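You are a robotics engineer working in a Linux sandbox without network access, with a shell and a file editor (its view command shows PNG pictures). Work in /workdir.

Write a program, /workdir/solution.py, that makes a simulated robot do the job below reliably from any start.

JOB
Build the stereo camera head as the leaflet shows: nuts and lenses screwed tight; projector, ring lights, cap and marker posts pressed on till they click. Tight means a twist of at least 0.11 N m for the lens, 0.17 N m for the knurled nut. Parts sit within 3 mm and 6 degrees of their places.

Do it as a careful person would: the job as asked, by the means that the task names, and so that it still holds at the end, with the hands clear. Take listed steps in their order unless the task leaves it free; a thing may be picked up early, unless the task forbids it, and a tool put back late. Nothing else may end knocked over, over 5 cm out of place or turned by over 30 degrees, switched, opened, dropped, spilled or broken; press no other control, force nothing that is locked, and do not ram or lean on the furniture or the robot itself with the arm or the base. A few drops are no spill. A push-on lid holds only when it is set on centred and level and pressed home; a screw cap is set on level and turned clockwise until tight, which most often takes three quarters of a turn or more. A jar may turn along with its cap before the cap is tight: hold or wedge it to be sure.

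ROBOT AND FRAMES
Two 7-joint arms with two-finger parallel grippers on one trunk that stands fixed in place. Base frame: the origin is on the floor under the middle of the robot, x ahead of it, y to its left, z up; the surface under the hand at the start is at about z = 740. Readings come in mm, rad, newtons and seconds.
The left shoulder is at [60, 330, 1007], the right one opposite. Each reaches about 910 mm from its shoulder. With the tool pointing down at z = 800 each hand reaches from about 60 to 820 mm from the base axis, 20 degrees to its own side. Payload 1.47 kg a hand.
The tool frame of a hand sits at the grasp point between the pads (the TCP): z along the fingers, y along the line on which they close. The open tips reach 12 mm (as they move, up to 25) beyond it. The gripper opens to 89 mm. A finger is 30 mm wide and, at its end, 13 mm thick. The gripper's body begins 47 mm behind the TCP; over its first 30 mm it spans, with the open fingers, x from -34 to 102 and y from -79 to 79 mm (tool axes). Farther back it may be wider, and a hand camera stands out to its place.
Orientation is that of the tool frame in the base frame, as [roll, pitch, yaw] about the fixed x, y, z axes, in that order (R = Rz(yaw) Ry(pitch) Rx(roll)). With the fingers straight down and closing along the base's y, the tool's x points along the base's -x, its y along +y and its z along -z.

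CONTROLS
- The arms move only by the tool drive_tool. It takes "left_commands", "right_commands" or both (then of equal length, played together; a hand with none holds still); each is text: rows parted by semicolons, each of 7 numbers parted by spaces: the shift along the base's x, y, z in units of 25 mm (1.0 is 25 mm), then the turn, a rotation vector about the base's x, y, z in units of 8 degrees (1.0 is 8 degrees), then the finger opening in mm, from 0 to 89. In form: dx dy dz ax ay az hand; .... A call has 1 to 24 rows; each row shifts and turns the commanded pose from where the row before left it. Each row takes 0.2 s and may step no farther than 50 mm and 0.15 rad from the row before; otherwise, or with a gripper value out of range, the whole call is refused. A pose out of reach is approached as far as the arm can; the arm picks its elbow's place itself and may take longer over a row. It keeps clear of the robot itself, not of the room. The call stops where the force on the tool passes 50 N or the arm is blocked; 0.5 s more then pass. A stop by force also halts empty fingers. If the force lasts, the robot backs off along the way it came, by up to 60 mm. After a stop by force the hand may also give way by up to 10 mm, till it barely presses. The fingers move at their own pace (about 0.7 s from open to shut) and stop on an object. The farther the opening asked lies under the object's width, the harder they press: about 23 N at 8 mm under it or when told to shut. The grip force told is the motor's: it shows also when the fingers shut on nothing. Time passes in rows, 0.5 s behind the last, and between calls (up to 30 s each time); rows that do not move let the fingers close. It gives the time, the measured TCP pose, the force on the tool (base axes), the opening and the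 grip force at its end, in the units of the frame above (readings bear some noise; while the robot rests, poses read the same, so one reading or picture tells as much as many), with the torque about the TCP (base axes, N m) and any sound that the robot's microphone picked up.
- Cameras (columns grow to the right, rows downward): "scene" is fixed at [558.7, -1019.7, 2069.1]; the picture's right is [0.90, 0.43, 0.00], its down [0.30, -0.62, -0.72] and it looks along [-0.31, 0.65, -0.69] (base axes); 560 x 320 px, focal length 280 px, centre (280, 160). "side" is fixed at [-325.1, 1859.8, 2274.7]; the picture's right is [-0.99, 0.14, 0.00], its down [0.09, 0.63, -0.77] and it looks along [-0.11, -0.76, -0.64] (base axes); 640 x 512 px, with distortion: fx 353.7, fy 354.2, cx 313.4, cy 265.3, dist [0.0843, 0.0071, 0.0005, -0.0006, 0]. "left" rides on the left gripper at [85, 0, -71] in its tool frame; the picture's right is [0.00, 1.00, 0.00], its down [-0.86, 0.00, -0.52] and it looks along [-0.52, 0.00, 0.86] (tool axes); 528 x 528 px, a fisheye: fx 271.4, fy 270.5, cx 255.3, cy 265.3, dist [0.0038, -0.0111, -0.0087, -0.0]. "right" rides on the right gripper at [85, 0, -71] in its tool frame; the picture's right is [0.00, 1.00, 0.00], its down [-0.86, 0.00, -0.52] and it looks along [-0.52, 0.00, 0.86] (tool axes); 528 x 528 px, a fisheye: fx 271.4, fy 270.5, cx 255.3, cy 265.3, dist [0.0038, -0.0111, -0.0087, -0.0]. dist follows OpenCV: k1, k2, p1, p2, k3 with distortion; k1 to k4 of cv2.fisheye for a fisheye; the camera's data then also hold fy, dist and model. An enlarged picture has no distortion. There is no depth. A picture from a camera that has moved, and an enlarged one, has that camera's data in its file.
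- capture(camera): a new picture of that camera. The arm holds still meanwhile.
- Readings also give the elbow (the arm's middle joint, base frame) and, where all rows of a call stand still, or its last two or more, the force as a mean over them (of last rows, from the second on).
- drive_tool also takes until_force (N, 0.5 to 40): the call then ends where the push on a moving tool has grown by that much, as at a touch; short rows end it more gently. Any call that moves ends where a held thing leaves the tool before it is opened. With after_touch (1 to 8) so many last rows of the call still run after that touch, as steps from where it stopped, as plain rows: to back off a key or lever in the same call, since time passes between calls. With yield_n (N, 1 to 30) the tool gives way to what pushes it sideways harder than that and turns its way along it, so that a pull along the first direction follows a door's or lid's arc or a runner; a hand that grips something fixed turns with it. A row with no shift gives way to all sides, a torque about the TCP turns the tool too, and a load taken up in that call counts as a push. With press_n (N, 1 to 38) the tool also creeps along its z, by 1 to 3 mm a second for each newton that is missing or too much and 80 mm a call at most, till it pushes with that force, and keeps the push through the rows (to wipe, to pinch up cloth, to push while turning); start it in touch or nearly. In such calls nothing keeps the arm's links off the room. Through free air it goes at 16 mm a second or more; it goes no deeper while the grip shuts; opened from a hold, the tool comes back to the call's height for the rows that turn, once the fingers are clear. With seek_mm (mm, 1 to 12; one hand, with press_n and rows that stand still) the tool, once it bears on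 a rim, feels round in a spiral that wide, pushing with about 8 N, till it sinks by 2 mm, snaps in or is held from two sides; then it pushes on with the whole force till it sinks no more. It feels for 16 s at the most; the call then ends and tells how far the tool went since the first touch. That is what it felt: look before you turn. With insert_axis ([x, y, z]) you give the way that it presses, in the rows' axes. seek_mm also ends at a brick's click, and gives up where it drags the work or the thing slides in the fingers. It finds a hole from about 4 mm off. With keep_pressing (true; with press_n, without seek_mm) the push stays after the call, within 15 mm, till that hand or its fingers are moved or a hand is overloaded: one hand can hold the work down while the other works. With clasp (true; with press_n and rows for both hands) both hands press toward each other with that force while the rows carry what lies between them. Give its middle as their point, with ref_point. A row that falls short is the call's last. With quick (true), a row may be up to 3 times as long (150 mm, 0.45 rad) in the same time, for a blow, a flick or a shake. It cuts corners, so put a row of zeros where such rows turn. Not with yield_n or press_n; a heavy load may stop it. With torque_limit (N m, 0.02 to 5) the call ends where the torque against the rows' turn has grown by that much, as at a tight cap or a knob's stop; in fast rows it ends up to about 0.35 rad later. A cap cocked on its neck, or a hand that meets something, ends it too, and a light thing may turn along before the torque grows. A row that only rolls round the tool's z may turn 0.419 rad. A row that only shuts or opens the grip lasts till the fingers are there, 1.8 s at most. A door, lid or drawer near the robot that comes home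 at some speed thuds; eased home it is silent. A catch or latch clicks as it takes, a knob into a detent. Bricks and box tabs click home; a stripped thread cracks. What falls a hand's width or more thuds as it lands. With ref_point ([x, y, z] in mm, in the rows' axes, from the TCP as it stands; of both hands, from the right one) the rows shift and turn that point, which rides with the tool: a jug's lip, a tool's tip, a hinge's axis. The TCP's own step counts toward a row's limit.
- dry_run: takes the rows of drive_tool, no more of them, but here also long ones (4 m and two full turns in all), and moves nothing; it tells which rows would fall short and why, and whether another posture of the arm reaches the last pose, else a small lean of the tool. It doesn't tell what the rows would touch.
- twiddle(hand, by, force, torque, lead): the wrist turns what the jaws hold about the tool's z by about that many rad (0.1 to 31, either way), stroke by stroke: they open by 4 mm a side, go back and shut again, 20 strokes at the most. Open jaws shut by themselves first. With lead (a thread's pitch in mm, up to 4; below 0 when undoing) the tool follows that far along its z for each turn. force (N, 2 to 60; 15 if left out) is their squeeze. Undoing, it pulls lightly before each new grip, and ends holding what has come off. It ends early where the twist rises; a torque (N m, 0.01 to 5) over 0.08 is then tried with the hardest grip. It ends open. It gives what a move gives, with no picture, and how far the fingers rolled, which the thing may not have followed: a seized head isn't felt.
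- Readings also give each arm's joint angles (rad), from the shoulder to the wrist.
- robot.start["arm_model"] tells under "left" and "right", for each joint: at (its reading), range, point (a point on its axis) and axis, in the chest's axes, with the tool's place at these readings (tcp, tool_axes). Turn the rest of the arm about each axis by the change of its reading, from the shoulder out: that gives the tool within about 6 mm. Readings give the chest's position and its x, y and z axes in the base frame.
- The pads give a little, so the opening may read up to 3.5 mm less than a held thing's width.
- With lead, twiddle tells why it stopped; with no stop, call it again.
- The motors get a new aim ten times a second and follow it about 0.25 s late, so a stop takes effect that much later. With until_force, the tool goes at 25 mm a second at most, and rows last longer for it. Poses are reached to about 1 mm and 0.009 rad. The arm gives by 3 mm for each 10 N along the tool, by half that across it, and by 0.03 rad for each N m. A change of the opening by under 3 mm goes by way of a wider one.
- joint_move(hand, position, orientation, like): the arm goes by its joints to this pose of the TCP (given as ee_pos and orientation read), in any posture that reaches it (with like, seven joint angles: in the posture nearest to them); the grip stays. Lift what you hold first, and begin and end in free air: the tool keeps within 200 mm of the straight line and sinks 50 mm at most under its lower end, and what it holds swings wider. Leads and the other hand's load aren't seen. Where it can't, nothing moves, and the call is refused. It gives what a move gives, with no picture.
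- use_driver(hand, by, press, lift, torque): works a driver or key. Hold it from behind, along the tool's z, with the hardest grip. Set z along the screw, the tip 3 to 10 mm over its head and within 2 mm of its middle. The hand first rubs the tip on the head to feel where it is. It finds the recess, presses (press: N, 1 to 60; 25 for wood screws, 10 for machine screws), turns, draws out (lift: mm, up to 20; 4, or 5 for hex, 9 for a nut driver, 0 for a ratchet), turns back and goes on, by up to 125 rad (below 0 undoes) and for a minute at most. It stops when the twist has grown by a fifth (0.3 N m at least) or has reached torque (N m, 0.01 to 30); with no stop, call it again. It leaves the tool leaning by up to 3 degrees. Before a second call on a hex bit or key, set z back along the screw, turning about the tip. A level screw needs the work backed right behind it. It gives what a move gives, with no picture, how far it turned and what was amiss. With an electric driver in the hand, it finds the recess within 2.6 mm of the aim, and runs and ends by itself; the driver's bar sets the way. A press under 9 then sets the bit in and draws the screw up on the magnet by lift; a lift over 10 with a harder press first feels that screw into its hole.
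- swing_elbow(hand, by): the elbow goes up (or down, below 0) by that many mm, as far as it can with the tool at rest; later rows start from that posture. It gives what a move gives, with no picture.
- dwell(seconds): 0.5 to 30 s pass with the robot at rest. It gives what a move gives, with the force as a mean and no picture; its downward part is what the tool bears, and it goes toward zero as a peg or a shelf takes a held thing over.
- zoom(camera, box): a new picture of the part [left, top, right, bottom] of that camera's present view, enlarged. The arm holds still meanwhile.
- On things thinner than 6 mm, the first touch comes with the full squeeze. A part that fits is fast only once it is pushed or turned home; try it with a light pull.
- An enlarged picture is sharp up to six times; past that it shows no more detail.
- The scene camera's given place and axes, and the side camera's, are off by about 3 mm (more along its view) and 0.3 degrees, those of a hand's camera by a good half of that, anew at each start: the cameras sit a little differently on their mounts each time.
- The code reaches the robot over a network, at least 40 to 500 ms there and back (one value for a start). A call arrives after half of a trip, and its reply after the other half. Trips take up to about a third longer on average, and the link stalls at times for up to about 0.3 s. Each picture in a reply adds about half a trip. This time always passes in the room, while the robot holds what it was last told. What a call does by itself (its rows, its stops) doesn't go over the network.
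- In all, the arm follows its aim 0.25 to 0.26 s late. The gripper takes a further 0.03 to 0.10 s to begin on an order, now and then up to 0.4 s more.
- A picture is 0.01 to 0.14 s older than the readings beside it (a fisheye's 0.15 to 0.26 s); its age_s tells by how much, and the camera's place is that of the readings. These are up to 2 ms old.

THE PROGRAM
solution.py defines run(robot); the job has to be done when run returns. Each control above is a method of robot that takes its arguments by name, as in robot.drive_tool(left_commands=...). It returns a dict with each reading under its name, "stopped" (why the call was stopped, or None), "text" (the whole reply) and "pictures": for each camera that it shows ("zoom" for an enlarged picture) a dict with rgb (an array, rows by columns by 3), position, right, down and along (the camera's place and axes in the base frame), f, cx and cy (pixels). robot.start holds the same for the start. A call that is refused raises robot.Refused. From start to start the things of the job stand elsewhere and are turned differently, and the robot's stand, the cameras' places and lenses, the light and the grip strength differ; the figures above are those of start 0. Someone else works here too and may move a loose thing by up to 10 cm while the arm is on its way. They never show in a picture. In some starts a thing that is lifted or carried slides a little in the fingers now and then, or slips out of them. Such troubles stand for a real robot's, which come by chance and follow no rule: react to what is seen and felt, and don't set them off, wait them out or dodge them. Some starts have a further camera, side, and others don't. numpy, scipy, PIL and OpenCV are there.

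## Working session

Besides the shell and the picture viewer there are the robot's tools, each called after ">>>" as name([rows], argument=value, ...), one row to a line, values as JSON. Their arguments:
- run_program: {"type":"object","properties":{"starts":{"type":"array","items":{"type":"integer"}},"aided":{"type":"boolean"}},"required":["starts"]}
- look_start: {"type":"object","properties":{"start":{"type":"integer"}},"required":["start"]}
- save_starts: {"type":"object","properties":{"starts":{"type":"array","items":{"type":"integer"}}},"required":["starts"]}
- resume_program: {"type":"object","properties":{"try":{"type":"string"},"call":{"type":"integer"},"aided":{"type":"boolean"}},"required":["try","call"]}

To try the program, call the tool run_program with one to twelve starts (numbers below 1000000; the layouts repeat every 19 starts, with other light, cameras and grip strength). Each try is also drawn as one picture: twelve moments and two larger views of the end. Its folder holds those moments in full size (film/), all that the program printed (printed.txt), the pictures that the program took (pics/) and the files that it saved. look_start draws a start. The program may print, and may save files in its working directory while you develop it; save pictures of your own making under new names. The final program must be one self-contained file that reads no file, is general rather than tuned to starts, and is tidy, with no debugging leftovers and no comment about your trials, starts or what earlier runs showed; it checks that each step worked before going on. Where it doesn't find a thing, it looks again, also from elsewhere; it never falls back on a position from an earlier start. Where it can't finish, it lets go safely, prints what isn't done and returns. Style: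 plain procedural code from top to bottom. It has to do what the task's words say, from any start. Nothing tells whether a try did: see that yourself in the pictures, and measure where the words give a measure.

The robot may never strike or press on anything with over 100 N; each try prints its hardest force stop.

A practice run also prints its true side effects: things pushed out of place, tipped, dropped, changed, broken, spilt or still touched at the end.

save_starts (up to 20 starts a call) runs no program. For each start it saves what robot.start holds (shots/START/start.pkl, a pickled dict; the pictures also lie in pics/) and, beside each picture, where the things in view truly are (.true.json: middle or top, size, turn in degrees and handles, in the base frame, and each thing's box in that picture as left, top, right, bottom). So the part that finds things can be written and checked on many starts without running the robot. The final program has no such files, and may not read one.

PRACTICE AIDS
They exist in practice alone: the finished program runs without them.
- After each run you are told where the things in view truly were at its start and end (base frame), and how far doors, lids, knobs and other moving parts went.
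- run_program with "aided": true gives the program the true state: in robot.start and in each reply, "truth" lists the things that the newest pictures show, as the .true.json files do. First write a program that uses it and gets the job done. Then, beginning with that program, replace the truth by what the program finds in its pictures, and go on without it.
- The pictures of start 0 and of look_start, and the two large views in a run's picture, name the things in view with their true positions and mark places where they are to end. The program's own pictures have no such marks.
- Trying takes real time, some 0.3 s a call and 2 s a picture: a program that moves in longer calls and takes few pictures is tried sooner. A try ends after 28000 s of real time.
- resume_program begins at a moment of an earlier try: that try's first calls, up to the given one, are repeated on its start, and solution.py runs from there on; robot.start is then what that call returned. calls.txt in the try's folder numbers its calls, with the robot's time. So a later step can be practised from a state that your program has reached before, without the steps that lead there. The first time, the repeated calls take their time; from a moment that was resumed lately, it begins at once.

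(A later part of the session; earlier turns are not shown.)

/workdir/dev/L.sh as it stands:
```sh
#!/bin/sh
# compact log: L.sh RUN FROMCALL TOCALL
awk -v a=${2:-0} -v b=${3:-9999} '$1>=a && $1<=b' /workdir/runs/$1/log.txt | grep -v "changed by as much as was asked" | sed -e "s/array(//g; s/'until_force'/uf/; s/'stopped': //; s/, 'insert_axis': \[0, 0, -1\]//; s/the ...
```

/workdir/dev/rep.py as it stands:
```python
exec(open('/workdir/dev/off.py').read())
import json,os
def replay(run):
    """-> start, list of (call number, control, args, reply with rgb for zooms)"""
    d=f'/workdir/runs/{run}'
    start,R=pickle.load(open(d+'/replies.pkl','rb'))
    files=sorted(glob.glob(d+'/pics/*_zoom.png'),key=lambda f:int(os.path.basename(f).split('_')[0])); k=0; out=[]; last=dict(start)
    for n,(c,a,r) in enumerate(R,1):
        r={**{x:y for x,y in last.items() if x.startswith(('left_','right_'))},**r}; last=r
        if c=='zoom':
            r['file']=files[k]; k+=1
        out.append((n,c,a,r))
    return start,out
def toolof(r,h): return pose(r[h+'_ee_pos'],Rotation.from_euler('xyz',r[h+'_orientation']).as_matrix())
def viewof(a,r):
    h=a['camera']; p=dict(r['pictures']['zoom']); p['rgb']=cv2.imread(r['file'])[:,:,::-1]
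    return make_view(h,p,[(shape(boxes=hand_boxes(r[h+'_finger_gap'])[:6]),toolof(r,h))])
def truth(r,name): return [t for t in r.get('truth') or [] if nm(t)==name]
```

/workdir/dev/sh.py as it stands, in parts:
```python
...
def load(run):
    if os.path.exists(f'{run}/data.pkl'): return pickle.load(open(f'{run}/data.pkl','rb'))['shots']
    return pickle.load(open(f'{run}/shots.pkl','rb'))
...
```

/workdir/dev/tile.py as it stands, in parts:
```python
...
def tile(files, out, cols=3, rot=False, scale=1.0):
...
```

```bash
cd /workdir; grep -n "joint_move" -r dev/*.py | head; for s in 114 115 116 117 119 121 122 124 126 130 131 132; do echo == $s; grep -E "back off|heard" runs/023_start$s/log.txt | grep -v snap | head -6 | cut -c1-250; done
```

```text
== 114
== 115
 244   546 !! back off  the nut does not go into its place score 0.0 [([539.0, 116.0, 801.0], 0), ([547.0, -124.0, 795.0], 0)]
 267   603 !! back off  the nut is not where it was score 0.0 [([788.0, 336.0, 748.0], 0), ([547.0, -124.0, 795.0], 0)]
== 116
  54   150 !! back off  the camera module is not where it was score 0.0 [([362.0, 140.0, 761.0], 0), ([385.0, -254.0, 761.0], 0)]
  76   211 !! back off  the camera module slipped out of the fingers score 0.85 [([362.0, 140.0, 761.0], 0), ([422.0, -192.0, 759.0], 89)]
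  77   212 !! back off  the hand was stopped on its way score 0.85 [([362.0, 140.0, 761.0], 0), ([418.0, -194.0, 758.0], 90)]
 206   561 !! back off  the camera module is nowhere to be seen score 0.43 [([489.0, -179.0, 769.0], 0), ([418.0, -194.0, 758.0], 90)]
 314   887 !! back off  the camera module is nowhere to be seen score 0.44 [([489.0, -179.0, 769.0], 0), ([418.0, -194.0, 758.0], 90)]
 416  1201 !! back off  the camera module is nowhere to be seen score 0.43 [([489.0, -179.0, 769.0], 0), ([418.0, -194.0, 758.0], 90)]
== 117
== 119
  34   117 !! back off  the projector is not where it was score 0.03 [([381.0, 392.0, 765.0], 0)]
 118   283 !! back off  the face plate slipped out of the fingers score 0.75 [([531.0, 127.0, 775.0], 48)]
 183   451 !! back off  the face plate is nowhere to be seen score 0.23 [([531.0, 127.0, 775.0], 48)]
 255   654 !! back off  the face plate is nowhere to be seen score 0.25 [([531.0, 127.0, 775.0], 48)]
 341   886 !! back off  the face plate is nowhere to be seen score 0.27 [([531.0, 127.0, 775.0], 48)]
 437  1135 !! back off  the face plate is nowhere to be seen score 0.5 [([531.0, 127.0, 775.0], 48)]
== 121
 209   412 !! back off  the nut does not go into its place score 0.6 [([526.0, 363.0, 748.0], 0), ([498.0, -42.0, 801.0], 0)]
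 291   615 !! back off  the nut is not where it was score 0.17 [([498.0, -43.0, 795.0], 0), ([509.0, 2.0, 795.0], 0)]
== 122
 139   352 !! back off  the body is not where it was score 0.4 [([541.0, 36.0, 796.0], 10)]
 214   572 !! back off  the face plate is nowhere to be seen score 0.23 [([541.0, 36.0, 796.0], 10)]
 289   804 !! back off  the face plate is nowhere to be seen score 0.22 [([541.0, 36.0, 796.0], 10)]
 370  1060 !! back off  the face plate is nowhere to be seen score 0.22 [([541.0, 36.0, 796.0], 10)]
 440  1285 !! back off  the face plate is nowhere to be seen score 0.23 [([541.0, 36.0, 796.0], 10)]
 515  1519 !! back off  the face plate is nowhere to be seen score 0.24 [([541.0, 36.0, 796.0], 10)]
== 124
== 126
 360   716 !! back off  the ring light is not where it was score 0.5 [([673.0, 204.0, 747.0], 0), ([543.0, -22.0, 794.0], 0)]
== 130
  33   105 !! back off  the projector is not where it was score 0.14 [([629.0, 338.0, 765.0], 0)]
  54   166 !! back off  the projector slipped out of the fingers score 0.75 [([607.0, 338.0, 770.0], 166)]
 201   425 !! back off  the nut slipped out of the fingers score 0.76 [([620.0, 210.0, 748.0], 0), ([565.0, -317.0, 748.0], 0)]
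 202   426 !! back off  the hand was stopped on its way score 0.76 [([620.0, 210.0, 748.0], 0), ([565.0, -317.0, 748.0], 0)]
== 131
  80   178 !! back off  the camera module is not where it was score 0.0 [([835.0, 169.0, 761.0], 0), ([595.0, -24.0, 769.0], 0)]
 139   297 !! back off  the arm does not reach that far score 0.59 [([682.0, 2.0, 844.0], 0)]
 222   516 !! back off  the face plate is nowhere to be seen score 0.25 [([741.0, -84.0, 761.0], 37)]
 302   733 !! back off  the face plate is nowhere to be seen score 0.25 [([741.0, -84.0, 761.0], 37)]
 395   988 !! back off  the face plate is nowhere to be seen score 0.26 [([741.0, -84.0, 761.0], 37)]
 471  1196 !! back off  the face plate is nowhere to be seen score 0.26 [([741.0, -84.0, 761.0], 37)]
== 132
```

```bash
cd /workdir; dev/L.sh 023_start116 68 200 220 | head -60; echo; dev/L.sh 023_start119 85 150 220 | head -40
```

```text
 70 200 thing 0.83 moved [-0.3 -1.4 0. ] E [-0.3 1.4 -0. ] yaw 79.0 tilt 0
 72 204 thing 0.85 moved [-0.2 -0. 0. ] E [-0.1 1.5 -0. ] yaw 79.0 tilt 0
 76 211 !! back off the camera module slipped out of the fingers score 0.85 [([362.0, 140.0, 761.0], 0), ([422.0, -192.0, 759.0], 89)]
 77 212 drive {} {'the held thing left the tool'} [378.5, 348.8, 1000.9] F [-0.1, -0.5, -0.6] gap 88.7
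 77 212 !! back off the hand was stopped on its way score 0.85 [([362.0, 140.0, 761.0], 0), ([418.0, -194.0, 758.0], 90)]
 93 258 body 0.71 moved [-0.4 -0.8 -0. ] 0.21 E [-0.1 0.4 0. ] yaw -90.0 tilt 0
 93 258 on seat? False
 95 264 swing {'by': 200} {'right hand out of reach, approached as far as the arm can': 'row 1'} [378.9, -349.7, 999.8] F [-1.0, -0.9, 0.1] gap 89.1
 95 264 parked right J1 1.616 -> [2.876, 0.548, -2.972]
 101 274 looked round [ 378.5 348.8 1000.9] [([362.1, 141. , 740. ]), 0)]
 106 302 swing {'by': 200} {'right hand out of reach, approached as far as the arm can': 'row 1'} [380.9, -351.1, 1000.8] F [-0.2, -0.4, 1.7] gap 89.1
 106 302 parked right J1 2.662 -> [2.724, 0.555, -2.852]
 115 318 swing {'by': 200} {'right hand out of reach, approached as far as the arm can': 'row 1'} [380.0, -348.8, 1001.3] F [-0.7, 0.3, 0.0] gap 89.1
 115 318 parked right J1 2.735 -> [2.733, 0.56, -2.854]
 124 343 swing {'by': 200} {'right hand out of reach, approached as far as the arm can': 'row 1'} [379.2, -350.3, 999.7] F [-0.3, -0.3, 0.1] gap 89.1
 124 343 parked right J1 2.637 -> [2.553, 0.602, -2.712]
 126 345 body 0.72 moved [-0.1 -1. -0. ] 0.23 E [-0.4 0.4 0. ] yaw -90.0 tilt 0
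 126 345 on seat? False
 128 350 swing {'by': 200} {'right hand out of reach, approached as far as the arm can': 'row 1'} [381.8, -351.1, 999.6] F [-0.8, 1.1, -0.7] gap 89.1
 128 350 parked right J1 2.435 -> [2.548, 0.588, -2.707]
 134 361 looked round [ 378.5 348.8 1000.9] [([362.1, 141. , 740. ]), 0)]
 134 361 stock [('face', [617, -70], 0), ('ring', [705, 195], 0), ('ring', [658, -269], 0), ('came', [362, 141], 0), ('lens', [439, 185], 0), ('lens', [536, -321], 0), ('mark', [361, -49], 0), ('mark', [361, -110], 0), (
 134 361 plan ('right', 13, (0, 0, 0, 1), 'at', [362.1, 141. , 740. ]), 'yaw', -141, '->', -90, 52, 52)
 139 388 thing 0.78 moved [-0.8 -2.4 0. ] E [0.7 1.4 0. ] yaw -52.0 tilt 0
 141 392 thing 0.77 moved [-0.2 0.1 0. ] E [ 0.9 1.4 -0. ] yaw -52.0 tilt 0
 149 404 load 0.74 slid [0.7 0. 1.2] [ 0. -0. 0.3] E [-0.5 1.6 -1. ] yaw 0.0 tilt 0
 149 404 body 0.79 moved [ 0. -0. 0.] 0.19 E [-0.4 0.5 0. ] yaw -90.0 tilt 0
 149 404 seat 0.79 shift [0. 0.]
 150 407 rel [-0.8 -0.1 16.9] 0.2 {uf: 6}
 151 408 rel [-0.9 0.1 17.1] 0.2 {uf: 6}
 152 410 rel [-1.5 0.3 17.6] 0.1 {uf: 6}
 153 412 rel [-0.6 -0.2 13.6] 0.0 stop {uf: 3}
 154 428 drive {'press_n': 6, 'seek_mm': 3} {'it sank and bears again, or is held from two sides', 'went': '[-6.6, -5.9, 0.2]'} [488.2, -180.6, 790.7] F [-0.7, 0.1, 0.7] gap 35.6
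 154 428 rel [-6.3 -6.1 1.4] 0.6 stop {'press_n': 6}
 154 428 entered True
 154 428 pushed True
 157 432 body 0.68 moved [1.9 0.9 0. ] -1.2 E [-1. 0.7 0. ] yaw -91.0 tilt 0
 157 432 inspect 0.87 height 1.3 off [ 0. -0.1] E [-0.7 0.8 -1.3] yaw -1.0 tilt 0
 157 432 == camera module (0, 64)
 162 444 swing {'by': 200} {'right hand out of reach, approached as far as the arm can': 'row 1'} [380.9, -349.1, 999.5] F [-0.6, 0.0, 0.3] gap 88.8
 162 444 parked right J1 2.773 -> [2.806, 0.548, -2.909]
 171 459 swing {'by': 200} {'right hand out of reach, approached as far as the arm can': 'row 1'} [380.7, -349.0, 1001.3] F [-0.1, -0.6, 0.0] gap 88.8
 171 459 parked right J1 2.693 -> [2.813, 0.55, -2.923]
 186 512 swing {'by': 200} {'right hand out of reach, approached as far as the arm can': 'row 1'} [380.7, -350.2, 999.7] F [-0.5, -0.1, 0.0] gap 88.8
 186 512 parked right J1 2.733 -> [2.704, 0.565, -2.831]
 195 551 swing {'by': 200} {'right hand out of reach, approached as far as the arm can': 'row 1'} [380.0, -351.9, 1000.3] F [-0.4, 0.6, 0.2] gap 88.8
 195 551 parked right J1 2.71 -> [2.684, 0.565, -2.82]

 87 238 body 0.72 moved [0.8 1.2 0. ] -0.87 E [-0.2 0.3 0. ] yaw -91.0 tilt 0
 87 238 inspect 0.86 height 0.5 off [-0.2 -0. ] E [-0.1 0.3 -0.5] yaw -180.0 tilt 0
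 87 238 == camera module (0, 64)
 87 238 plan ('left', 1, (0, 0, 0, 1), 'at', [699.8, 353.1, 740. ]), 'yaw', 156, '->', 89, 52, 52)
 91 247 thing 0.8 moved [-1.4 -1.4 0. ] E [ 1.6 1.3 -0. ] yaw -113.0 tilt 0
 93 249 thing 0.77 moved [-0.1 1.1 0. ] E [ 1.6 0.2 -0. ] yaw -113.0 tilt 0
 101 259 load 0.71 slid [-0.1 0.2 -0.1] [0.7 0.1 0.5] E [ 0.5 -0.8 0.4] yaw 179.0 tilt 0
 101 259 body 0.81 moved [ 0.2 -0.6 0. ] -0.83 E [-0.4 0.9 0. ] yaw -91.0 tilt 0
 101 259 seat 0.81 shift [-0. 0.]
 102 261 rel [-0.5 0.4 16.8] 0.2 {uf: 6}
 103 263 rel [ 0.1 0.5 13.2] 0.2 stop {uf: 3}
 104 266 drive {'press_n': 6, 'seek_mm': 3} {'it sank and bears again, or is held from two sides', 'went': '[-0.4, 0.6, -13.1]'} [492.9, 152.0, 789.3] F [-0.1, -0.3, 1.2] gap 36.2
 104 266 rel [-0.4 1.4 -0.2] 0.5 stop {'press_n': 6}
 104 266 entered True
 104 266 pushed True
 107 269 body 0.76 moved [ 0. -1. 0.] -0.82 E [0. 0.5 0. ] yaw -91.0 tilt 0
 107 269 inspect 0.87 height -0.0 off [-0.4 0. ] E [ 0.5 -0.5 0. ] yaw 179.0 tilt 0
 107 269 == face plate (0, 0)
 107 269 raked [0. 0. 0.] 0.0
 107 269 plan ('left', 1, (90, 0, 0, 1), 'at', [622.2, 175.4, 740. ]), 'yaw', 84, '->', 89, 74, 74)
 111 273 thing 0.79 moved [-0.2 0.9 0. ] E [-0. -0.3 -0. ] yaw -96.0 tilt 0
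 113 275 thing 0.75 moved [ 0.5 -0.2 0. ] E [-0.5 -0. -0. ] yaw -96.0 tilt 0
 118 283 drive {} {'the held thing left the tool'} [480.5, 108.0, 863.5] F [-0.3, -0.2, 0.4] gap 0.0
 118 283 !! back off the face plate slipped out of the fingers score 0.75 [([531.0, 127.0, 775.0], 48)]
 133 320 on seat? False
 139 332 looked round [480.5 108. 863.5] []
```

```bash
cd /workdir; grep -l "slipped out\|left the tool" runs/*/log.txt runs/*/printed.txt 2>/dev/null; cat > dev/t19.py <<'EOF'
exec(open('/workdir/dev/rep.py').read())
for d in sorted(glob.glob('/workdir/runs/*/replies.pkl')):
    run=d.split('/')[-2]
    try: start,R=pickle.load(open(d,'rb'))
    except Exception as e: print(run,e); continue
    for n,(c,a,r) in enumerate(R):
        if 'left the tool' in str(r.get('stopped')):
            print('==',run,n+1)
            for k in range(n-3,n+3):
                c,a,r=R[k]
                h='left' if 'left_commands' in a or a.get('camera')=='left' else 'right'
                rows=(a.get(h+'_commands') or '').split(';')
                print('  ',k+1,c,h,len(rows),r.get('clock'),r.get(h+'_ee_pos'),r.get(h+'_finger_gap'),r.get('stopped'),r.get('heard'), [x for x in r if x.startswith('stopped in')])
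            print(R[n][2]['text'][:400])
EOF
python3 dev/t19.py
```

```text
runs/023_start116/log.txt
runs/023_start119/log.txt
runs/023_start130/log.txt
runs/010_start0/printed.txt
runs/018_start1/printed.txt
runs/023_start116/printed.txt
runs/023_start119/printed.txt
runs/023_start130/printed.txt
== 023_start116 77
   74 drive_tool right 2 207.8 [384.3, -255.7, 782.8] 51.9 None None []
   75 drive_tool right 1 209.7 [384.4, -255.5, 782.9] 36.0 None None []
   76 drive_tool right 3 211.3 [383.3, -256.3, 838.2] 1.2 None None []
   77 drive_tool left 9 212.4 [378.5, 348.8, 1000.9] 88.7 stopped in row 1 (right hand): the held thing left the tool; the commanded pose is now the measured one None ['stopped in row 1 (right hand)']
   78 drive_tool left 9 215.2 [316.4, 205.7, 1118.6] 88.7 None None []
   79 drive_tool right 1 216.3 [383.6, -256.8, 852.4] 0.0 None None []
clock: 212.4
left_ee_pos: [378.5, 348.8, 1000.9]
left_orientation: [-3.141, 0.004, -1.925]
left_contact_force: [-0.1, -0.5, -0.6]
left_torque: [0.05, -0.01, 0.01]
left_finger_gap: 88.7
left_finger_force: 0.0
left_joint angles: [0.59, -0.639, -0.522, 2.431, -0.316, 1.297, -1.679]
left_elbow: [-38.4, 428.5, 1267.4]
right_ee_pos: [383.4, -256.2, 837.9]
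right_orientation: [-3.141, -0.002, 1.379]
right
== 023_start119 118
   115 drive_tool left 2 277.6 [623.5, 176.3, 763.1] 74.2 None None []
   116 drive_tool left 1 279.4 [623.1, 176.1, 763.0] 58.0 None None []
   117 drive_tool left 5 281.2 [623.1, 174.8, 861.8] 58.0 None None []
   118 drive_tool left 8 283.1 [480.5, 108.0, 863.5] 0.0 stopped in row 7 (left hand): the held thing left the tool; the commanded pose is now the measured one None ['stopped in row 7 (left hand)']
   119 drive_tool left 11 286.0 [316.0, 207.8, 1120.4] 88.8 None None []
   120 drive_tool right 9 288.5 [317.6, -205.7, 1119.7] 88.7 None None []
clock: 283.1
left_ee_pos: [480.5, 108.0, 863.5]
left_orientation: [-3.142, 0.0, -1.616]
left_contact_force: [-0.3, -0.2, 0.4]
left_torque: [0.13, -0.02, 0.0]
left_finger_gap: 0.0
left_finger_force: 19.9
left_joint angles: [0.4, 0.155, 0.087, 2.171, -0.019, 0.817, -1.119]
left_elbow: [148.9, 288.3, 1289.3]
right_ee_pos: [381.9, -350.6, 999.9]
right_orientation: [-3.14, 0.003, 1.924]
right_contact_f
== 023_start130 202
   199 drive_tool right 2 422.3 [565.2, -316.3, 769.3] 41.0 None None []
   200 drive_tool right 1 423.4 [565.5, -316.8, 769.5] 24.9 None None []
   201 drive_tool right 4 424.9 [565.0, -317.0, 833.8] 0.2 None None []
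   202 drive_tool left 9 425.8 [379.9, 351.4, 1001.8] 89.0 stopped in row 1 (right hand): the held thing left the tool; the commanded pose is now the measured one None ['stopped in row 1 (right hand)']
   203 drive_tool left 9 428.2 [313.7, 204.2, 1119.7] 89.0 None None []
   204 drive_tool right 17 432.4 [317.0, -205.7, 1120.4] 88.9 None None []
clock: 425.8
left_ee_pos: [379.9, 351.4, 1001.8]
left_orientation: [-3.136, -0.002, -1.918]
left_contact_force: [0.4, 0.5, 0.5]
left_torque: [0.05, 0.01, 0.0]
left_finger_gap: 89.0
left_finger_force: 0.1
left_joint angles: [-0.063, -0.539, -0.005, 2.438, 0.0, 1.237, -1.986]
left_elbow: [-47.2, 322.7, 1283.6]
right_ee_pos: [565.0, -317.0, 833.5]
right_orientation: [3.138, 0.0, 0.787]
right_contact_
```

```bash
cd /workdir; dev/L.sh 023_start130 44 100 220 | head -40; cat > dev/t19.py <<'EOF'
exec(open('/workdir/dev/rep.py').read())
for run,name,a0,a1 in (('023_start130','projector',50,62),('023_start116','camera module',74,82),('023_start130','nut',199,208),('023_start119','face plate',116,124)):
    start,R=pickle.load(open(f'/workdir/runs/{run}/replies.pkl','rb'))
    print(run)
    for k in range(a0-1,a1):
        c,a,r=R[k]
        h='left' if 'left_commands' in a or a.get('camera')=='left' else 'right'
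        print('  ',k+1,c,h,r.get('clock'),r.get(h+'_ee_pos'),r.get(h+'_finger_gap'),r.get('heard'),[{x:t[x] for x in t if x not in('name','box','boxes')} for t in truth(r,name)])
EOF
python3 dev/t19.py | cut -c1-400; cat runs/010_start0/printed.txt runs/018_start1/printed.txt | grep -i -B3 -A3 "slipped\|left the tool" | cut -c1-250 | head -40
```

```text
 45 119 stock 14 body [596.3 -10.7 740. ] 0.1
 45 119 plan ('left', 4, (90, 0, 0, 1), 'at', [629.7, 338.2, 740. ]), 'yaw', 172, '->', 90, 52, 52)
 48 158 thing 0.8 moved [-1.1 -0.9 0. ] E [ 0.4 0.7 -0. ] yaw 172.0 tilt 0
 50 160 thing 0.75 moved [-0.5 -0.6 -0. ] E [ 0.9 1.4 -0. ] yaw 172.0 tilt 0
 54 166 !! back off the projector slipped out of the fingers score 0.75 [([607.0, 338.0, 770.0], 166)]
 69 211 body 0.69 moved [-1.1 -0.2 -0. ] 0.07 E [-0.4 0.9 0. ] yaw -90.0 tilt 0
 69 211 on seat? False
 71 216 swing {'by': 200} {'right hand out of reach, approached as far as the arm can': 'row 1'} [378.4, -352.9, 1002.6] F [-0.6, -0.3, 1.0] gap 88.9
 77 226 looked round [627.9 336.5 847.7] [([517.7, 365.3, 753.6]), 90)]
 77 226 stock 14 body [595.4 -10.9 740. ] 0.1
 77 226 plan None
 77 226 plan ('left', 66, (90, -30, 7, 1), 'at', [517.7, 365.3, 753.6]), 'yaw', -43, '->', -90, 52, 52)
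 79 235 thing 0.84 moved [ 0.9 0.5 -0. ] E [-1.7 0.6 0.1] yaw -21.0 tilt 90
 81 237 thing 0.8 moved [-0.3 0.3 -0.1] E [-1.4 0.3 0.8] yaw -21.0 tilt 90
 90 256 plan ('left', 13, (0, 0, 0, 1), 'at', [675.4, 129.6, 742.4]), 'yaw', 180, '->', -180, 42, 42)
 93 261 thing 0.81 moved [ 1.2 -1. -0. ] E [-1.7 0.4 -2.4] yaw 90.0 tilt 0
 95 264 thing 0.77 moved [ 0.3 0.1 -0. ] E [-2. 0.4 -2.4] yaw 90.0 tilt 0
023_start130
   50 zoom left None None None None [{'centre': [629.0, 338.0, 765.0], 'size': [26.0, 36.0, 50.0], 'yaw': 172.0, 'tilt': 0, 'foot_top_z': [740.0, 790.0]}]
   51 drive_tool left 162.8 [627.5, 336.6, 785.3] 51.8 None [{'centre': [629.0, 338.0, 765.0], 'size': [26.0, 36.0, 50.0], 'yaw': 172.0, 'tilt': 0, 'foot_top_z': [740.0, 790.0]}]
   52 drive_tool left 163.9 [627.9, 336.8, 782.4] 51.8 None [{'centre': [629.0, 338.0, 765.0], 'size': [26.0, 36.0, 50.0], 'yaw': 172.0, 'tilt': 0, 'foot_top_z': [740.0, 790.0]}]
   53 drive_tool left 165.0 [628.2, 337.2, 782.9] 36.2 None [{'centre': [629.0, 337.0, 765.0], 'size': [26.0, 36.0, 50.0], 'yaw': 174.0, 'tilt': 0, 'foot_top_z': [740.0, 790.0]}]
   54 drive_tool left 166.4 [627.9, 336.5, 847.7] 1.2 None [{'centre': [607.0, 338.0, 770.0], 'size': [26.0, 36.0, 50.0], 'yaw': -34.0, 'tilt': 166, 'foot_top_z': [740.0, 799.0]}]
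   55 drive_tool left 171.6 [317.3, 203.9, 1120.8] 89.0 None [{'centre': [535.0, 349.0, 753.0], 'size': [26.0, 36.0, 50.0], 'yaw': -21.0, 'tilt': 90, 'foot_top_z': [740.0, 766.0]}]
   56 drive_tool right 174.1 [315.9, -203.7, 1120.1] 88.9 None [{'centre': [535.0, 349.0, 753.0], 'size': [26.0, 36.0, 50.0], 'yaw': -21.0, 'tilt': 90, 'foot_top_z': [740.0, 766.0]}]
   57 zoom left None None None None [{'centre': [535.0, 349.0, 753.0], 'size': [26.0, 36.0, 50.0], 'yaw': -21.0, 'tilt': 90, 'foot_top_z': [740.0, 766.0]}]
   58 zoom left None None None None [{'centre': [535.0, 349.0, 753.0], 'size': [26.0, 36.0, 50.0], 'yaw': -21.0, 'tilt': 90, 'foot_top_z': [740.0, 766.0]}]
   59 zoom right None None None None [{'centre': [535.0, 349.0, 753.0], 'size': [26.0, 36.0, 50.0], 'yaw': -21.0, 'tilt': 90, 'foot_top_z': [740.0, 766.0]}]
   60 zoom right None None None None [{'centre': [535.0, 349.0, 753.0], 'size': [26.0, 36.0, 50.0], 'yaw': -21.0, 'tilt': 90, 'foot_top_z': [740.0, 766.0]}]
   61 drive_tool left 177.5 [575.0, 203.2, 1122.4] 89.0 None [{'centre': [535.0, 349.0, 753.0], 'size': [26.0, 36.0, 50.0], 'yaw': -21.0, 'tilt': 90, 'foot_top_z': [740.0, 766.0]}]
   62 drive_tool right 180.2 [575.2, -205.6, 1119.2] 88.9 None [{'centre': [535.0, 349.0, 753.0], 'size': [26.0, 36.0, 50.0], 'yaw': -21.0, 'tilt': 90, 'foot_top_z': [740.0, 766.0]}]
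023_start116
   74 drive_tool right 207.8 [384.3, -255.7, 782.8] 51.9 None [{'centre': [362.0, 140.0, 761.0], 'size': [36.0, 36.0, 42.0], 'yaw': -52.0, 'tilt': 0, 'foot_top_z': [740.0, 782.0]}, {'centre': [385.0, -254.0, 761.0], 'size': [36.0, 36.0, 42.0], 'yaw': 79.0, 'tilt': 0, 'foot_top_z': [740.0, 782.0]}]
   75 drive_tool right 209.7 [384.4, -255.5, 782.9] 36.0 None [{'centre': [362.0, 140.0, 761.0], 'size': [36.0, 36.0, 42.0], 'yaw': -52.0, 'tilt': 0, 'foot_top_z': [740.0, 782.0]}, {'centre': [385.0, -254.0, 761.0], 'size': [36.0, 36.0, 42.0], 'yaw': 79.0, 'tilt': 0, 'foot_top_z': [740.0, 782.0]}]
   76 drive_tool right 211.3 [383.3, -256.3, 838.2] 1.2 None [{'centre': [362.0, 140.0, 761.0], 'size': [36.0, 36.0, 42.0], 'yaw': -52.0, 'tilt': 0, 'foot_top_z': [740.0, 782.0]}, {'centre': [422.0, -192.0, 759.0], 'size': [36.0, 36.0, 42.0], 'yaw': 78.0, 'tilt': 89, 'foot_top_z': [740.0, 778.0]}]
   77 drive_tool left 212.4 [378.5, 348.8, 1000.9] 88.7 None [{'centre': [362.0, 140.0, 761.0], 'size': [36.0, 36.0, 42.0], 'yaw': -52.0, 'tilt': 0, 'foot_top_z': [740.0, 782.0]}, {'centre': [418.0, -194.0, 758.0], 'size': [36.0, 36.0, 42.0], 'yaw': 103.0, 'tilt': 90, 'foot_top_z': [740.0, 776.0]}]
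   78 drive_tool left 215.2 [316.4, 205.7, 1118.6] 88.7 None [{'centre': [362.0, 140.0, 761.0], 'size': [36.0, 36.0, 42.0], 'yaw': -52.0, 'tilt': 0, 'foot_top_z': [740.0, 782.0]}, {'centre': [418.0, -194.0, 758.0], 'size': [36.0, 36.0, 42.0], 'yaw': 103.0, 'tilt': 90, 'foot_top_z': [740.0, 776.0]}]
   79 drive_tool right 216.3 [383.6, -256.8, 852.4] 0.0 None [{'centre': [362.0, 140.0, 761.0], 'size': [36.0, 36.0, 42.0], 'yaw': -52.0, 'tilt': 0, 'foot_top_z': [740.0, 782.0]}, {'centre': [418.0, -194.0, 758.0], 'size': [36.0, 36.0, 42.0], 'yaw': 103.0, 'tilt': 90, 'foot_top_z': [740.0, 776.0]}]
   80 drive_tool right 219.9 [312.3, -206.7, 1120.6] 89.1 None [{'centre': [362.0, 140.0, 761.0], 'size': [36.0, 36.0, 42.0], 'yaw': -52.0, 'tilt': 0, 'foot_top_z': [740.0, 782.0]}, {'centre': [418.0, -194.0, 758.0], 'size': [36.0, 36.0, 42.0], 'yaw': 103.0, 'tilt': 90, 'foot_top_z': [740.0, 776.0]}]
   81 zoom left None None None None [{'centre': [362.0, 140.0, 761.0], 'size': [36.0, 36.0, 42.0], 'yaw': -52.0, 'tilt': 0, 'foot_top_z': [740.0, 782.0]}, {'centre': [418.0, -194.0, 758.0], 'size': [36.0, 36.0, 42.0], 'yaw': 103.0, 'tilt': 90, 'foot_top_z': [740.0, 776.0]}]
   82 zoom left None None None None [{'centre': [362.0, 140.0, 761.0], 'size': [36.0, 36.0, 42.0], 'yaw': -52.0, 'tilt': 0, 'foot_top_z': [740.0, 782.0]}, {'centre': [418.0, -194.0, 758.0], 'size': [36.0, 36.0, 42.0], 'yaw': 103.0, 'tilt': 90, 'foot_top_z': [740.0, 776.0]}]
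023_start130
   199 drive_tool right 422.3 [565.2, -316.3, 769.3] 41.0 None [{'centre': [620.0, 210.0, 748.0], 'size': [25.0, 24.0, 17.0], 'yaw': -152.0, 'tilt': 0, 'foot_top_z': [740.0, 757.0]}, {'centre': [565.0, -315.0, 748.0], 'size': [25.0, 24.0, 17.0], 'yaw': -2.0, 'tilt': 0, 'foot_top_z': [740.0, 757.0]}]
   200 drive_tool right 423.4 [565.5, -316.8, 769.5] 24.9 None [{'centre': [620.0, 210.0, 748.0], 'size': [25.0, 24.0, 17.0], 'yaw': -152.0, 'tilt': 0, 'foot_top_z': [740.0, 757.0]}, {'centre': [566.0, -316.0, 749.0], 'size': [25.0, 24.0, 17.0], 'yaw': -1.0, 'tilt': 1, 'foot_top_z': [740.0, 757.0]}]
   201 drive_tool right 424.9 [565.0, -317.0, 833.8] 0.2 None [{'centre': [620.0, 210.0, 748.0], 'size': [25.0, 24.0, 17.0], 'yaw': -152.0, 'tilt': 0, 'foot_top_z': [740.0, 757.0]}, {'centre': [565.0, -317.0, 748.0], 'size': [25.0, 24.0, 17.0], 'yaw': 3.0, 'tilt': 0, 'foot_top_z': [740.0, 757.0]}]
   202 drive_tool left 425.8 [379.9, 351.4, 1001.8] 89.0 None [{'centre': [620.0, 210.0, 748.0], 'size': [25.0, 24.0, 17.0], 'yaw': -152.0, 'tilt': 0, 'foot_top_z': [740.0, 757.0]}, {'centre': [565.0, -317.0, 748.0], 'size': [25.0, 24.0, 17.0], 'yaw': 3.0, 'tilt': 0, 'foot_top_z': [740.0, 757.0]}]
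   203 drive_tool left 428.2 [313.7, 204.2, 1119.7] 89.0 None [{'centre': [620.0, 210.0, 748.0], 'size': [25.0, 24.0, 17.0], 'yaw': -152.0, 'tilt': 0, 'foot_top_z': [740.0, 757.0]}, {'centre': [565.0, -317.0, 748.0], 'size': [25.0, 24.0, 17.0], 'yaw': 3.0, 'tilt': 0, 'foot_top_z': [740.0, 757.0]}]
   204 drive_tool right 432.4 [317.0, -205.7, 1120.4] 88.9 None [{'centre': [620.0, 210.0, 748.0], 'size': [25.0, 24.0, 17.0], 'yaw': -152.0, 'tilt': 0, 'foot_top_z': [740.0, 757.0]}, {'centre': [565.0, -317.0, 748.0], 'size': [25.0, 24.0, 17.0], 'yaw': 3.0, 'tilt': 0, 'foot_top_z': [740.0, 757.0]}]
   205 zoom left None None None None [{'centre': [620.0, 210.0, 748.0], 'size': [25.0, 24.0, 17.0], 'yaw': -152.0, 'tilt': 0, 'foot_top_z': [740.0, 757.0]}, {'centre': [565.0, -317.0, 748.0], 'size': [25.0, 24.0, 17.0], 'yaw': 3.0, 'tilt': 0, 'foot_top_z': [740.0, 757.0]}]
   206 zoom left None None None None [{'centre': [620.0, 210.0, 748.0], 'size': [25.0, 24.0, 17.0], 'yaw': -152.0, 'tilt': 0, 'foot_top_z': [740.0, 757.0]}, {'centre': [565.0, -317.0, 748.0], 'size': [25.0, 24.0, 17.0], 'yaw': 3.0, 'tilt': 0, 'foot_top_z': [740.0, 757.0]}]
   207 zoom right None None None None [{'centre': [620.0, 210.0, 748.0], 'size': [25.0, 24.0, 17.0], 'yaw': -152.0, 'tilt': 0, 'foot_top_z': [740.0, 757.0]}, {'centre': [565.0, -317.0, 748.0], 'size': [25.0, 24.0, 17.0], 'yaw': 3.0, 'tilt': 0, 'foot_top_z': [740.0, 757.0]}]
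   208 zoom right None None None None [{'centre': [620.0, 210.0, 748.0], 'size': [25.0, 24.0, 17.0], 'yaw': -152.0, 'tilt': 0, 'foot_top_z': [740.0, 757.0]}, {'centre': [565.0, -317.0, 748.0], 'size': [25.0, 24.0, 17.0], 'yaw': 3.0, 'tilt': 0, 'foot_top_z': [740.0, 757.0]}]
023_start119
   116 drive_tool left 279.4 [623.1, 176.1, 763.0] 58.0 None [{'centre': [623.0, 176.0, 744.0], 'size': [270.0, 58.0, 8.0], 'yaw': -96.0, 'tilt': 0, 'foot_top_z': [740.0, 748.0]}]
   117 drive_tool left 281.2 [623.1, 174.8, 861.8] 58.0 None [{'centre': [623.0, 174.0, 843.0], 'size': [270.0, 58.0, 8.0], 'yaw': -96.0, 'tilt': 0, 'foot_top_z': [839.0, 847.0]}]
   118 drive_tool left 283.1 [480.5, 108.0, 863.5] 0.0 None [{'centre': [531.0, 127.0, 775.0], 'size': [270.0, 58.0, 8.0], 'yaw': -98.0, 'tilt': 48, 'foot_top_z': [740.0, 811.0]}]
   119 drive_tool left 286.0 [316.0, 207.8, 1120.4] 88.8 None [{'centre': [531.0, 127.0, 775.0], 'size': [270.0, 58.0, 8.0], 'yaw': -98.0, 'tilt': 48, 'foot_top_z': [740.0, 811.0]}]
   120 drive_tool right 288.5 [317.6, -205.7, 1119.7] 88.7 None [{'centre': [531.0, 127.0, 775.0], 'size': [270.0, 58.0, 8.0], 'yaw': -98.0, 'tilt': 48, 'foot_top_z': [740.0, 811.0]}]
   121 zoom left None None None None [{'centre': [531.0, 127.0, 775.0], 'size': [270.0, 58.0, 8.0], 'yaw': -98.0, 'tilt': 48, 'foot_top_z': [740.0, 811.0]}]
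   122 zoom left None None None None [{'centre': [531.0, 127.0, 775.0], 'size': [270.0, 58.0, 8.0], 'yaw': -98.0, 'tilt': 48, 'foot_top_z': [740.0, 811.0]}]
   123 zoom right None None None None [{'centre': [531.0, 127.0, 775.0], 'size': [270.0, 58.0, 8.0], 'yaw': -98.0, 'tilt': 48, 'foot_top_z': [740.0, 811.0]}]
   124 zoom right None None None None [{'centre': [531.0, 127.0, 775.0], 'size': [270.0, 58.0, 8.0], 'yaw': -98.0, 'tilt': 48, 'foot_top_z': [740.0, 811.0]}]
   settled 7 [11.4 -6.  -5.3]
179 shut l [727.7  17.9 773.1] F[-2.9, 0.0, 6.8] T[0.11, 0.09, 0.04] gap 0.0/17.0 J7 -1.237 
    face plate [738.  13.] offset [ 1.8  0.  33.6]
180 lift l [727.1  18.4 789.1] F[0.2, 0.4, 0.3] T[0.04, 0.02, -0.01] gap 0.0/18.0 J7 -1.236 {'stopped': 'stopped in row 3 (left hand): the held thing left the tool; the commanded pose is now the measured one', 'left hand out of reach, approached as f
182 mv l [726.8  18.5 788.1] F[-0.2, -0.4, 0.7] T[-0.02, 0.01, 0.02] gap 0.0/18.1 J7 -1.236 
[0.01, 0.01, 0.06]
   settled 1 [ 0.4 -0.4  0.2]
--
   marker post pressed gap 17.7 28.0 (array([ 0.2,  0. , 42.5]), 0, [495.0, 90.0, 789.0]) 123
124 open l [495.8  90.7 831.2] F[0.7, 0.0, 0.3] T[-0.02, -0.02, 0.01] gap 40.3/0.1 J7 -1.091 
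   knurled nut gripped gap 24.6 27.8 (array([-0.5,  0.2, 21.8]), 0, [459.0, -218.0, 749.0]) 136
142  r [ 458.4 -235.1  833.9] F[0.6, 2.3, -0.4] T[-0.19, 0.0, 0.01] gap 0.0/21.1 J7 -1.37 {'stopped': 'stopped in row 2 (right hand): the held thing left the tool; the commanded pose is now the measured one'}
   knurled nut carried gap 0.0 21.1 (array([-47.9,  -1.6,  85.9]), 0, [457.0, -283.0, 748.0]) 142
   face plate gripped gap 58.2 27.5 (array([-0.4, -0. , 18.3]), 0, [696.0, -49.0, 744.0]) 153
   face plate carried gap 58.2 27.6 (array([-0.2, -0.4, 17.9]), 0, [695.0, -49.0, 807.0]) 159
```

```bash
cd /workdir; cat dev/tile.py; ls runs/023_start116/pics | head -60 | tr '\n' ' '; ls runs/023_start116; python3 -c "
import cv2
print(cv2.imread('runs/023_start116/pics/'+sorted(__import__('os').listdir('runs/023_start116/pics'))[10]).shape)"
```

```text
import sys, cv2, numpy as np
def tile(files, out, cols=3, rot=False, scale=1.0):
    ims=[cv2.imread(f) if isinstance(f,str) else f for f in files]
    if rot: ims=[cv2.rotate(i,cv2.ROTATE_180) for i in ims]
    if scale!=1: ims=[cv2.resize(i,None,fx=scale,fy=scale,interpolation=cv2.INTER_AREA if scale<1 else cv2.INTER_CUBIC) for i in ims]
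    h=max(i.shape[0] for i in ims); w=max(i.shape[1] for i in ims)
    rows=(len(ims)+cols-1)//cols
    T=np.zeros((rows*h,cols*w,3),np.uint8)
    for k,i in enumerate(ims):
        T[k//cols*h:k//cols*h+i.shape[0], k%cols*w:k%cols*w+i.shape[1]]=i
        if isinstance(files[k],str): cv2.putText(T,files[k].split('/')[-1][:-4],(k%cols*w+3,k//cols*h+14),0,0.45,(0,255,255),1)
    cv2.imwrite(out,T)
if __name__=="__main__":
    a=sys.argv[1:]
    out=a[0]; cols=int(a[1]); rot=a[2]=='r'; sc=float(a[3])
    tile(a[4:],out,cols,rot,sc)
000_left.json 000_left.png 000_right.json 000_right.png 000_scene.json 000_scene.png 000_side.json 000_side.png 003_zoom.json 003_zoom.png 004_zoom.json 004_zoom.png 006_zoom.json 006_zoom.png 007_zoom.json 007_zoom.png 011_zoom.json 011_zoom.png 012_zoom.json 012_zoom.png 013_zoom.json 013_zoom.png 014_zoom.json 014_zoom.png 019_zoom.json 019_zoom.png 022_zoom.json 022_zoom.png 025_zoom.json 025_zoom.png 032_zoom.json 032_zoom.png 034_zoom.json 034_zoom.png 037_zoom.json 037_zoom.png 042_zoom.json 042_zoom.png 045_zoom.json 045_zoom.png 053_zoom.json 053_zoom.png 054_zoom.json 054_zoom.png 063_zoom.json 063_zoom.png 068_zoom.json 068_zoom.png 073_zoom.json 073_zoom.png 074_zoom.json 074_zoom.png 075_zoom.json 075_zoom.png 076_zoom.json 076_zoom.png 079_zoom.json 079_zoom.png 080_zoom.json 080_zoom.png calls.txt
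film
film.png
log.txt
pics
printed.txt
replies.pkl
solution.pyTraceback (most recent call last):
  File "<string>", line 3, in <module>
    print(cv2.imread('runs/023_start116/pics/'+sorted(__import__('os').listdir('runs/023_start116/pics'))[10]).shape)
          ^^^^^^^^^^^^^^^^^^^^^^^^^^^^^^^^^^^^^^^^^^^^^^^^^^^^^^^^^^^^^^^^^^^^^^^^^^^^^^^^^^^^^^^^^^^^^^^^^^^^^^^^^^
AttributeError: 'NoneType' object has no attribute 'shape'
```

```bash
cd /workdir; cat > dev/t20.py <<'EOF'
exec(open('/workdir/dev/rep.py').read())
ims=[]
for run,ns in (('023_start116',(81,82,83,84,89,90)),('023_start119',(121,122,127,135,137,139))):
    start,R=replay(run)
    for n,c,a,r in R:
        if n in ns and c=='zoom': ims.append(r['file']); print(run,n,r['file'],cv2.imread(r['file']).shape)
tile(ims,'v/a.png',4,False,0.75)
EOF
python3 dev/t20.py
```

```text
023_start116 81 /workdir/runs/023_start116/pics/100_zoom.png (528, 528, 3)
023_start116 82 /workdir/runs/023_start116/pics/101_zoom.png (528, 528, 3)
023_start116 83 /workdir/runs/023_start116/pics/102_zoom.png (528, 528, 3)
023_start116 84 /workdir/runs/023_start116/pics/103_zoom.png (528, 528, 3)
023_start116 89 /workdir/runs/023_start116/pics/108_zoom.png (528, 528, 3)
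023_start116 90 /workdir/runs/023_start116/pics/109_zoom.png (528, 528, 3)
023_start119 121 /workdir/runs/023_start119/pics/142_zoom.png (528, 528, 3)
023_start119 122 /workdir/runs/023_start119/pics/143_zoom.png (528, 528, 3)
023_start119 127 /workdir/runs/023_start119/pics/149_zoom.png (528, 528, 3)
023_start119 135 /workdir/runs/023_start119/pics/158_zoom.png (528, 528, 3)
023_start119 137 /workdir/runs/023_start119/pics/160_zoom.png (528, 528, 3)
023_start119 139 /workdir/runs/023_start119/pics/162_zoom.png (528, 528, 3)
```

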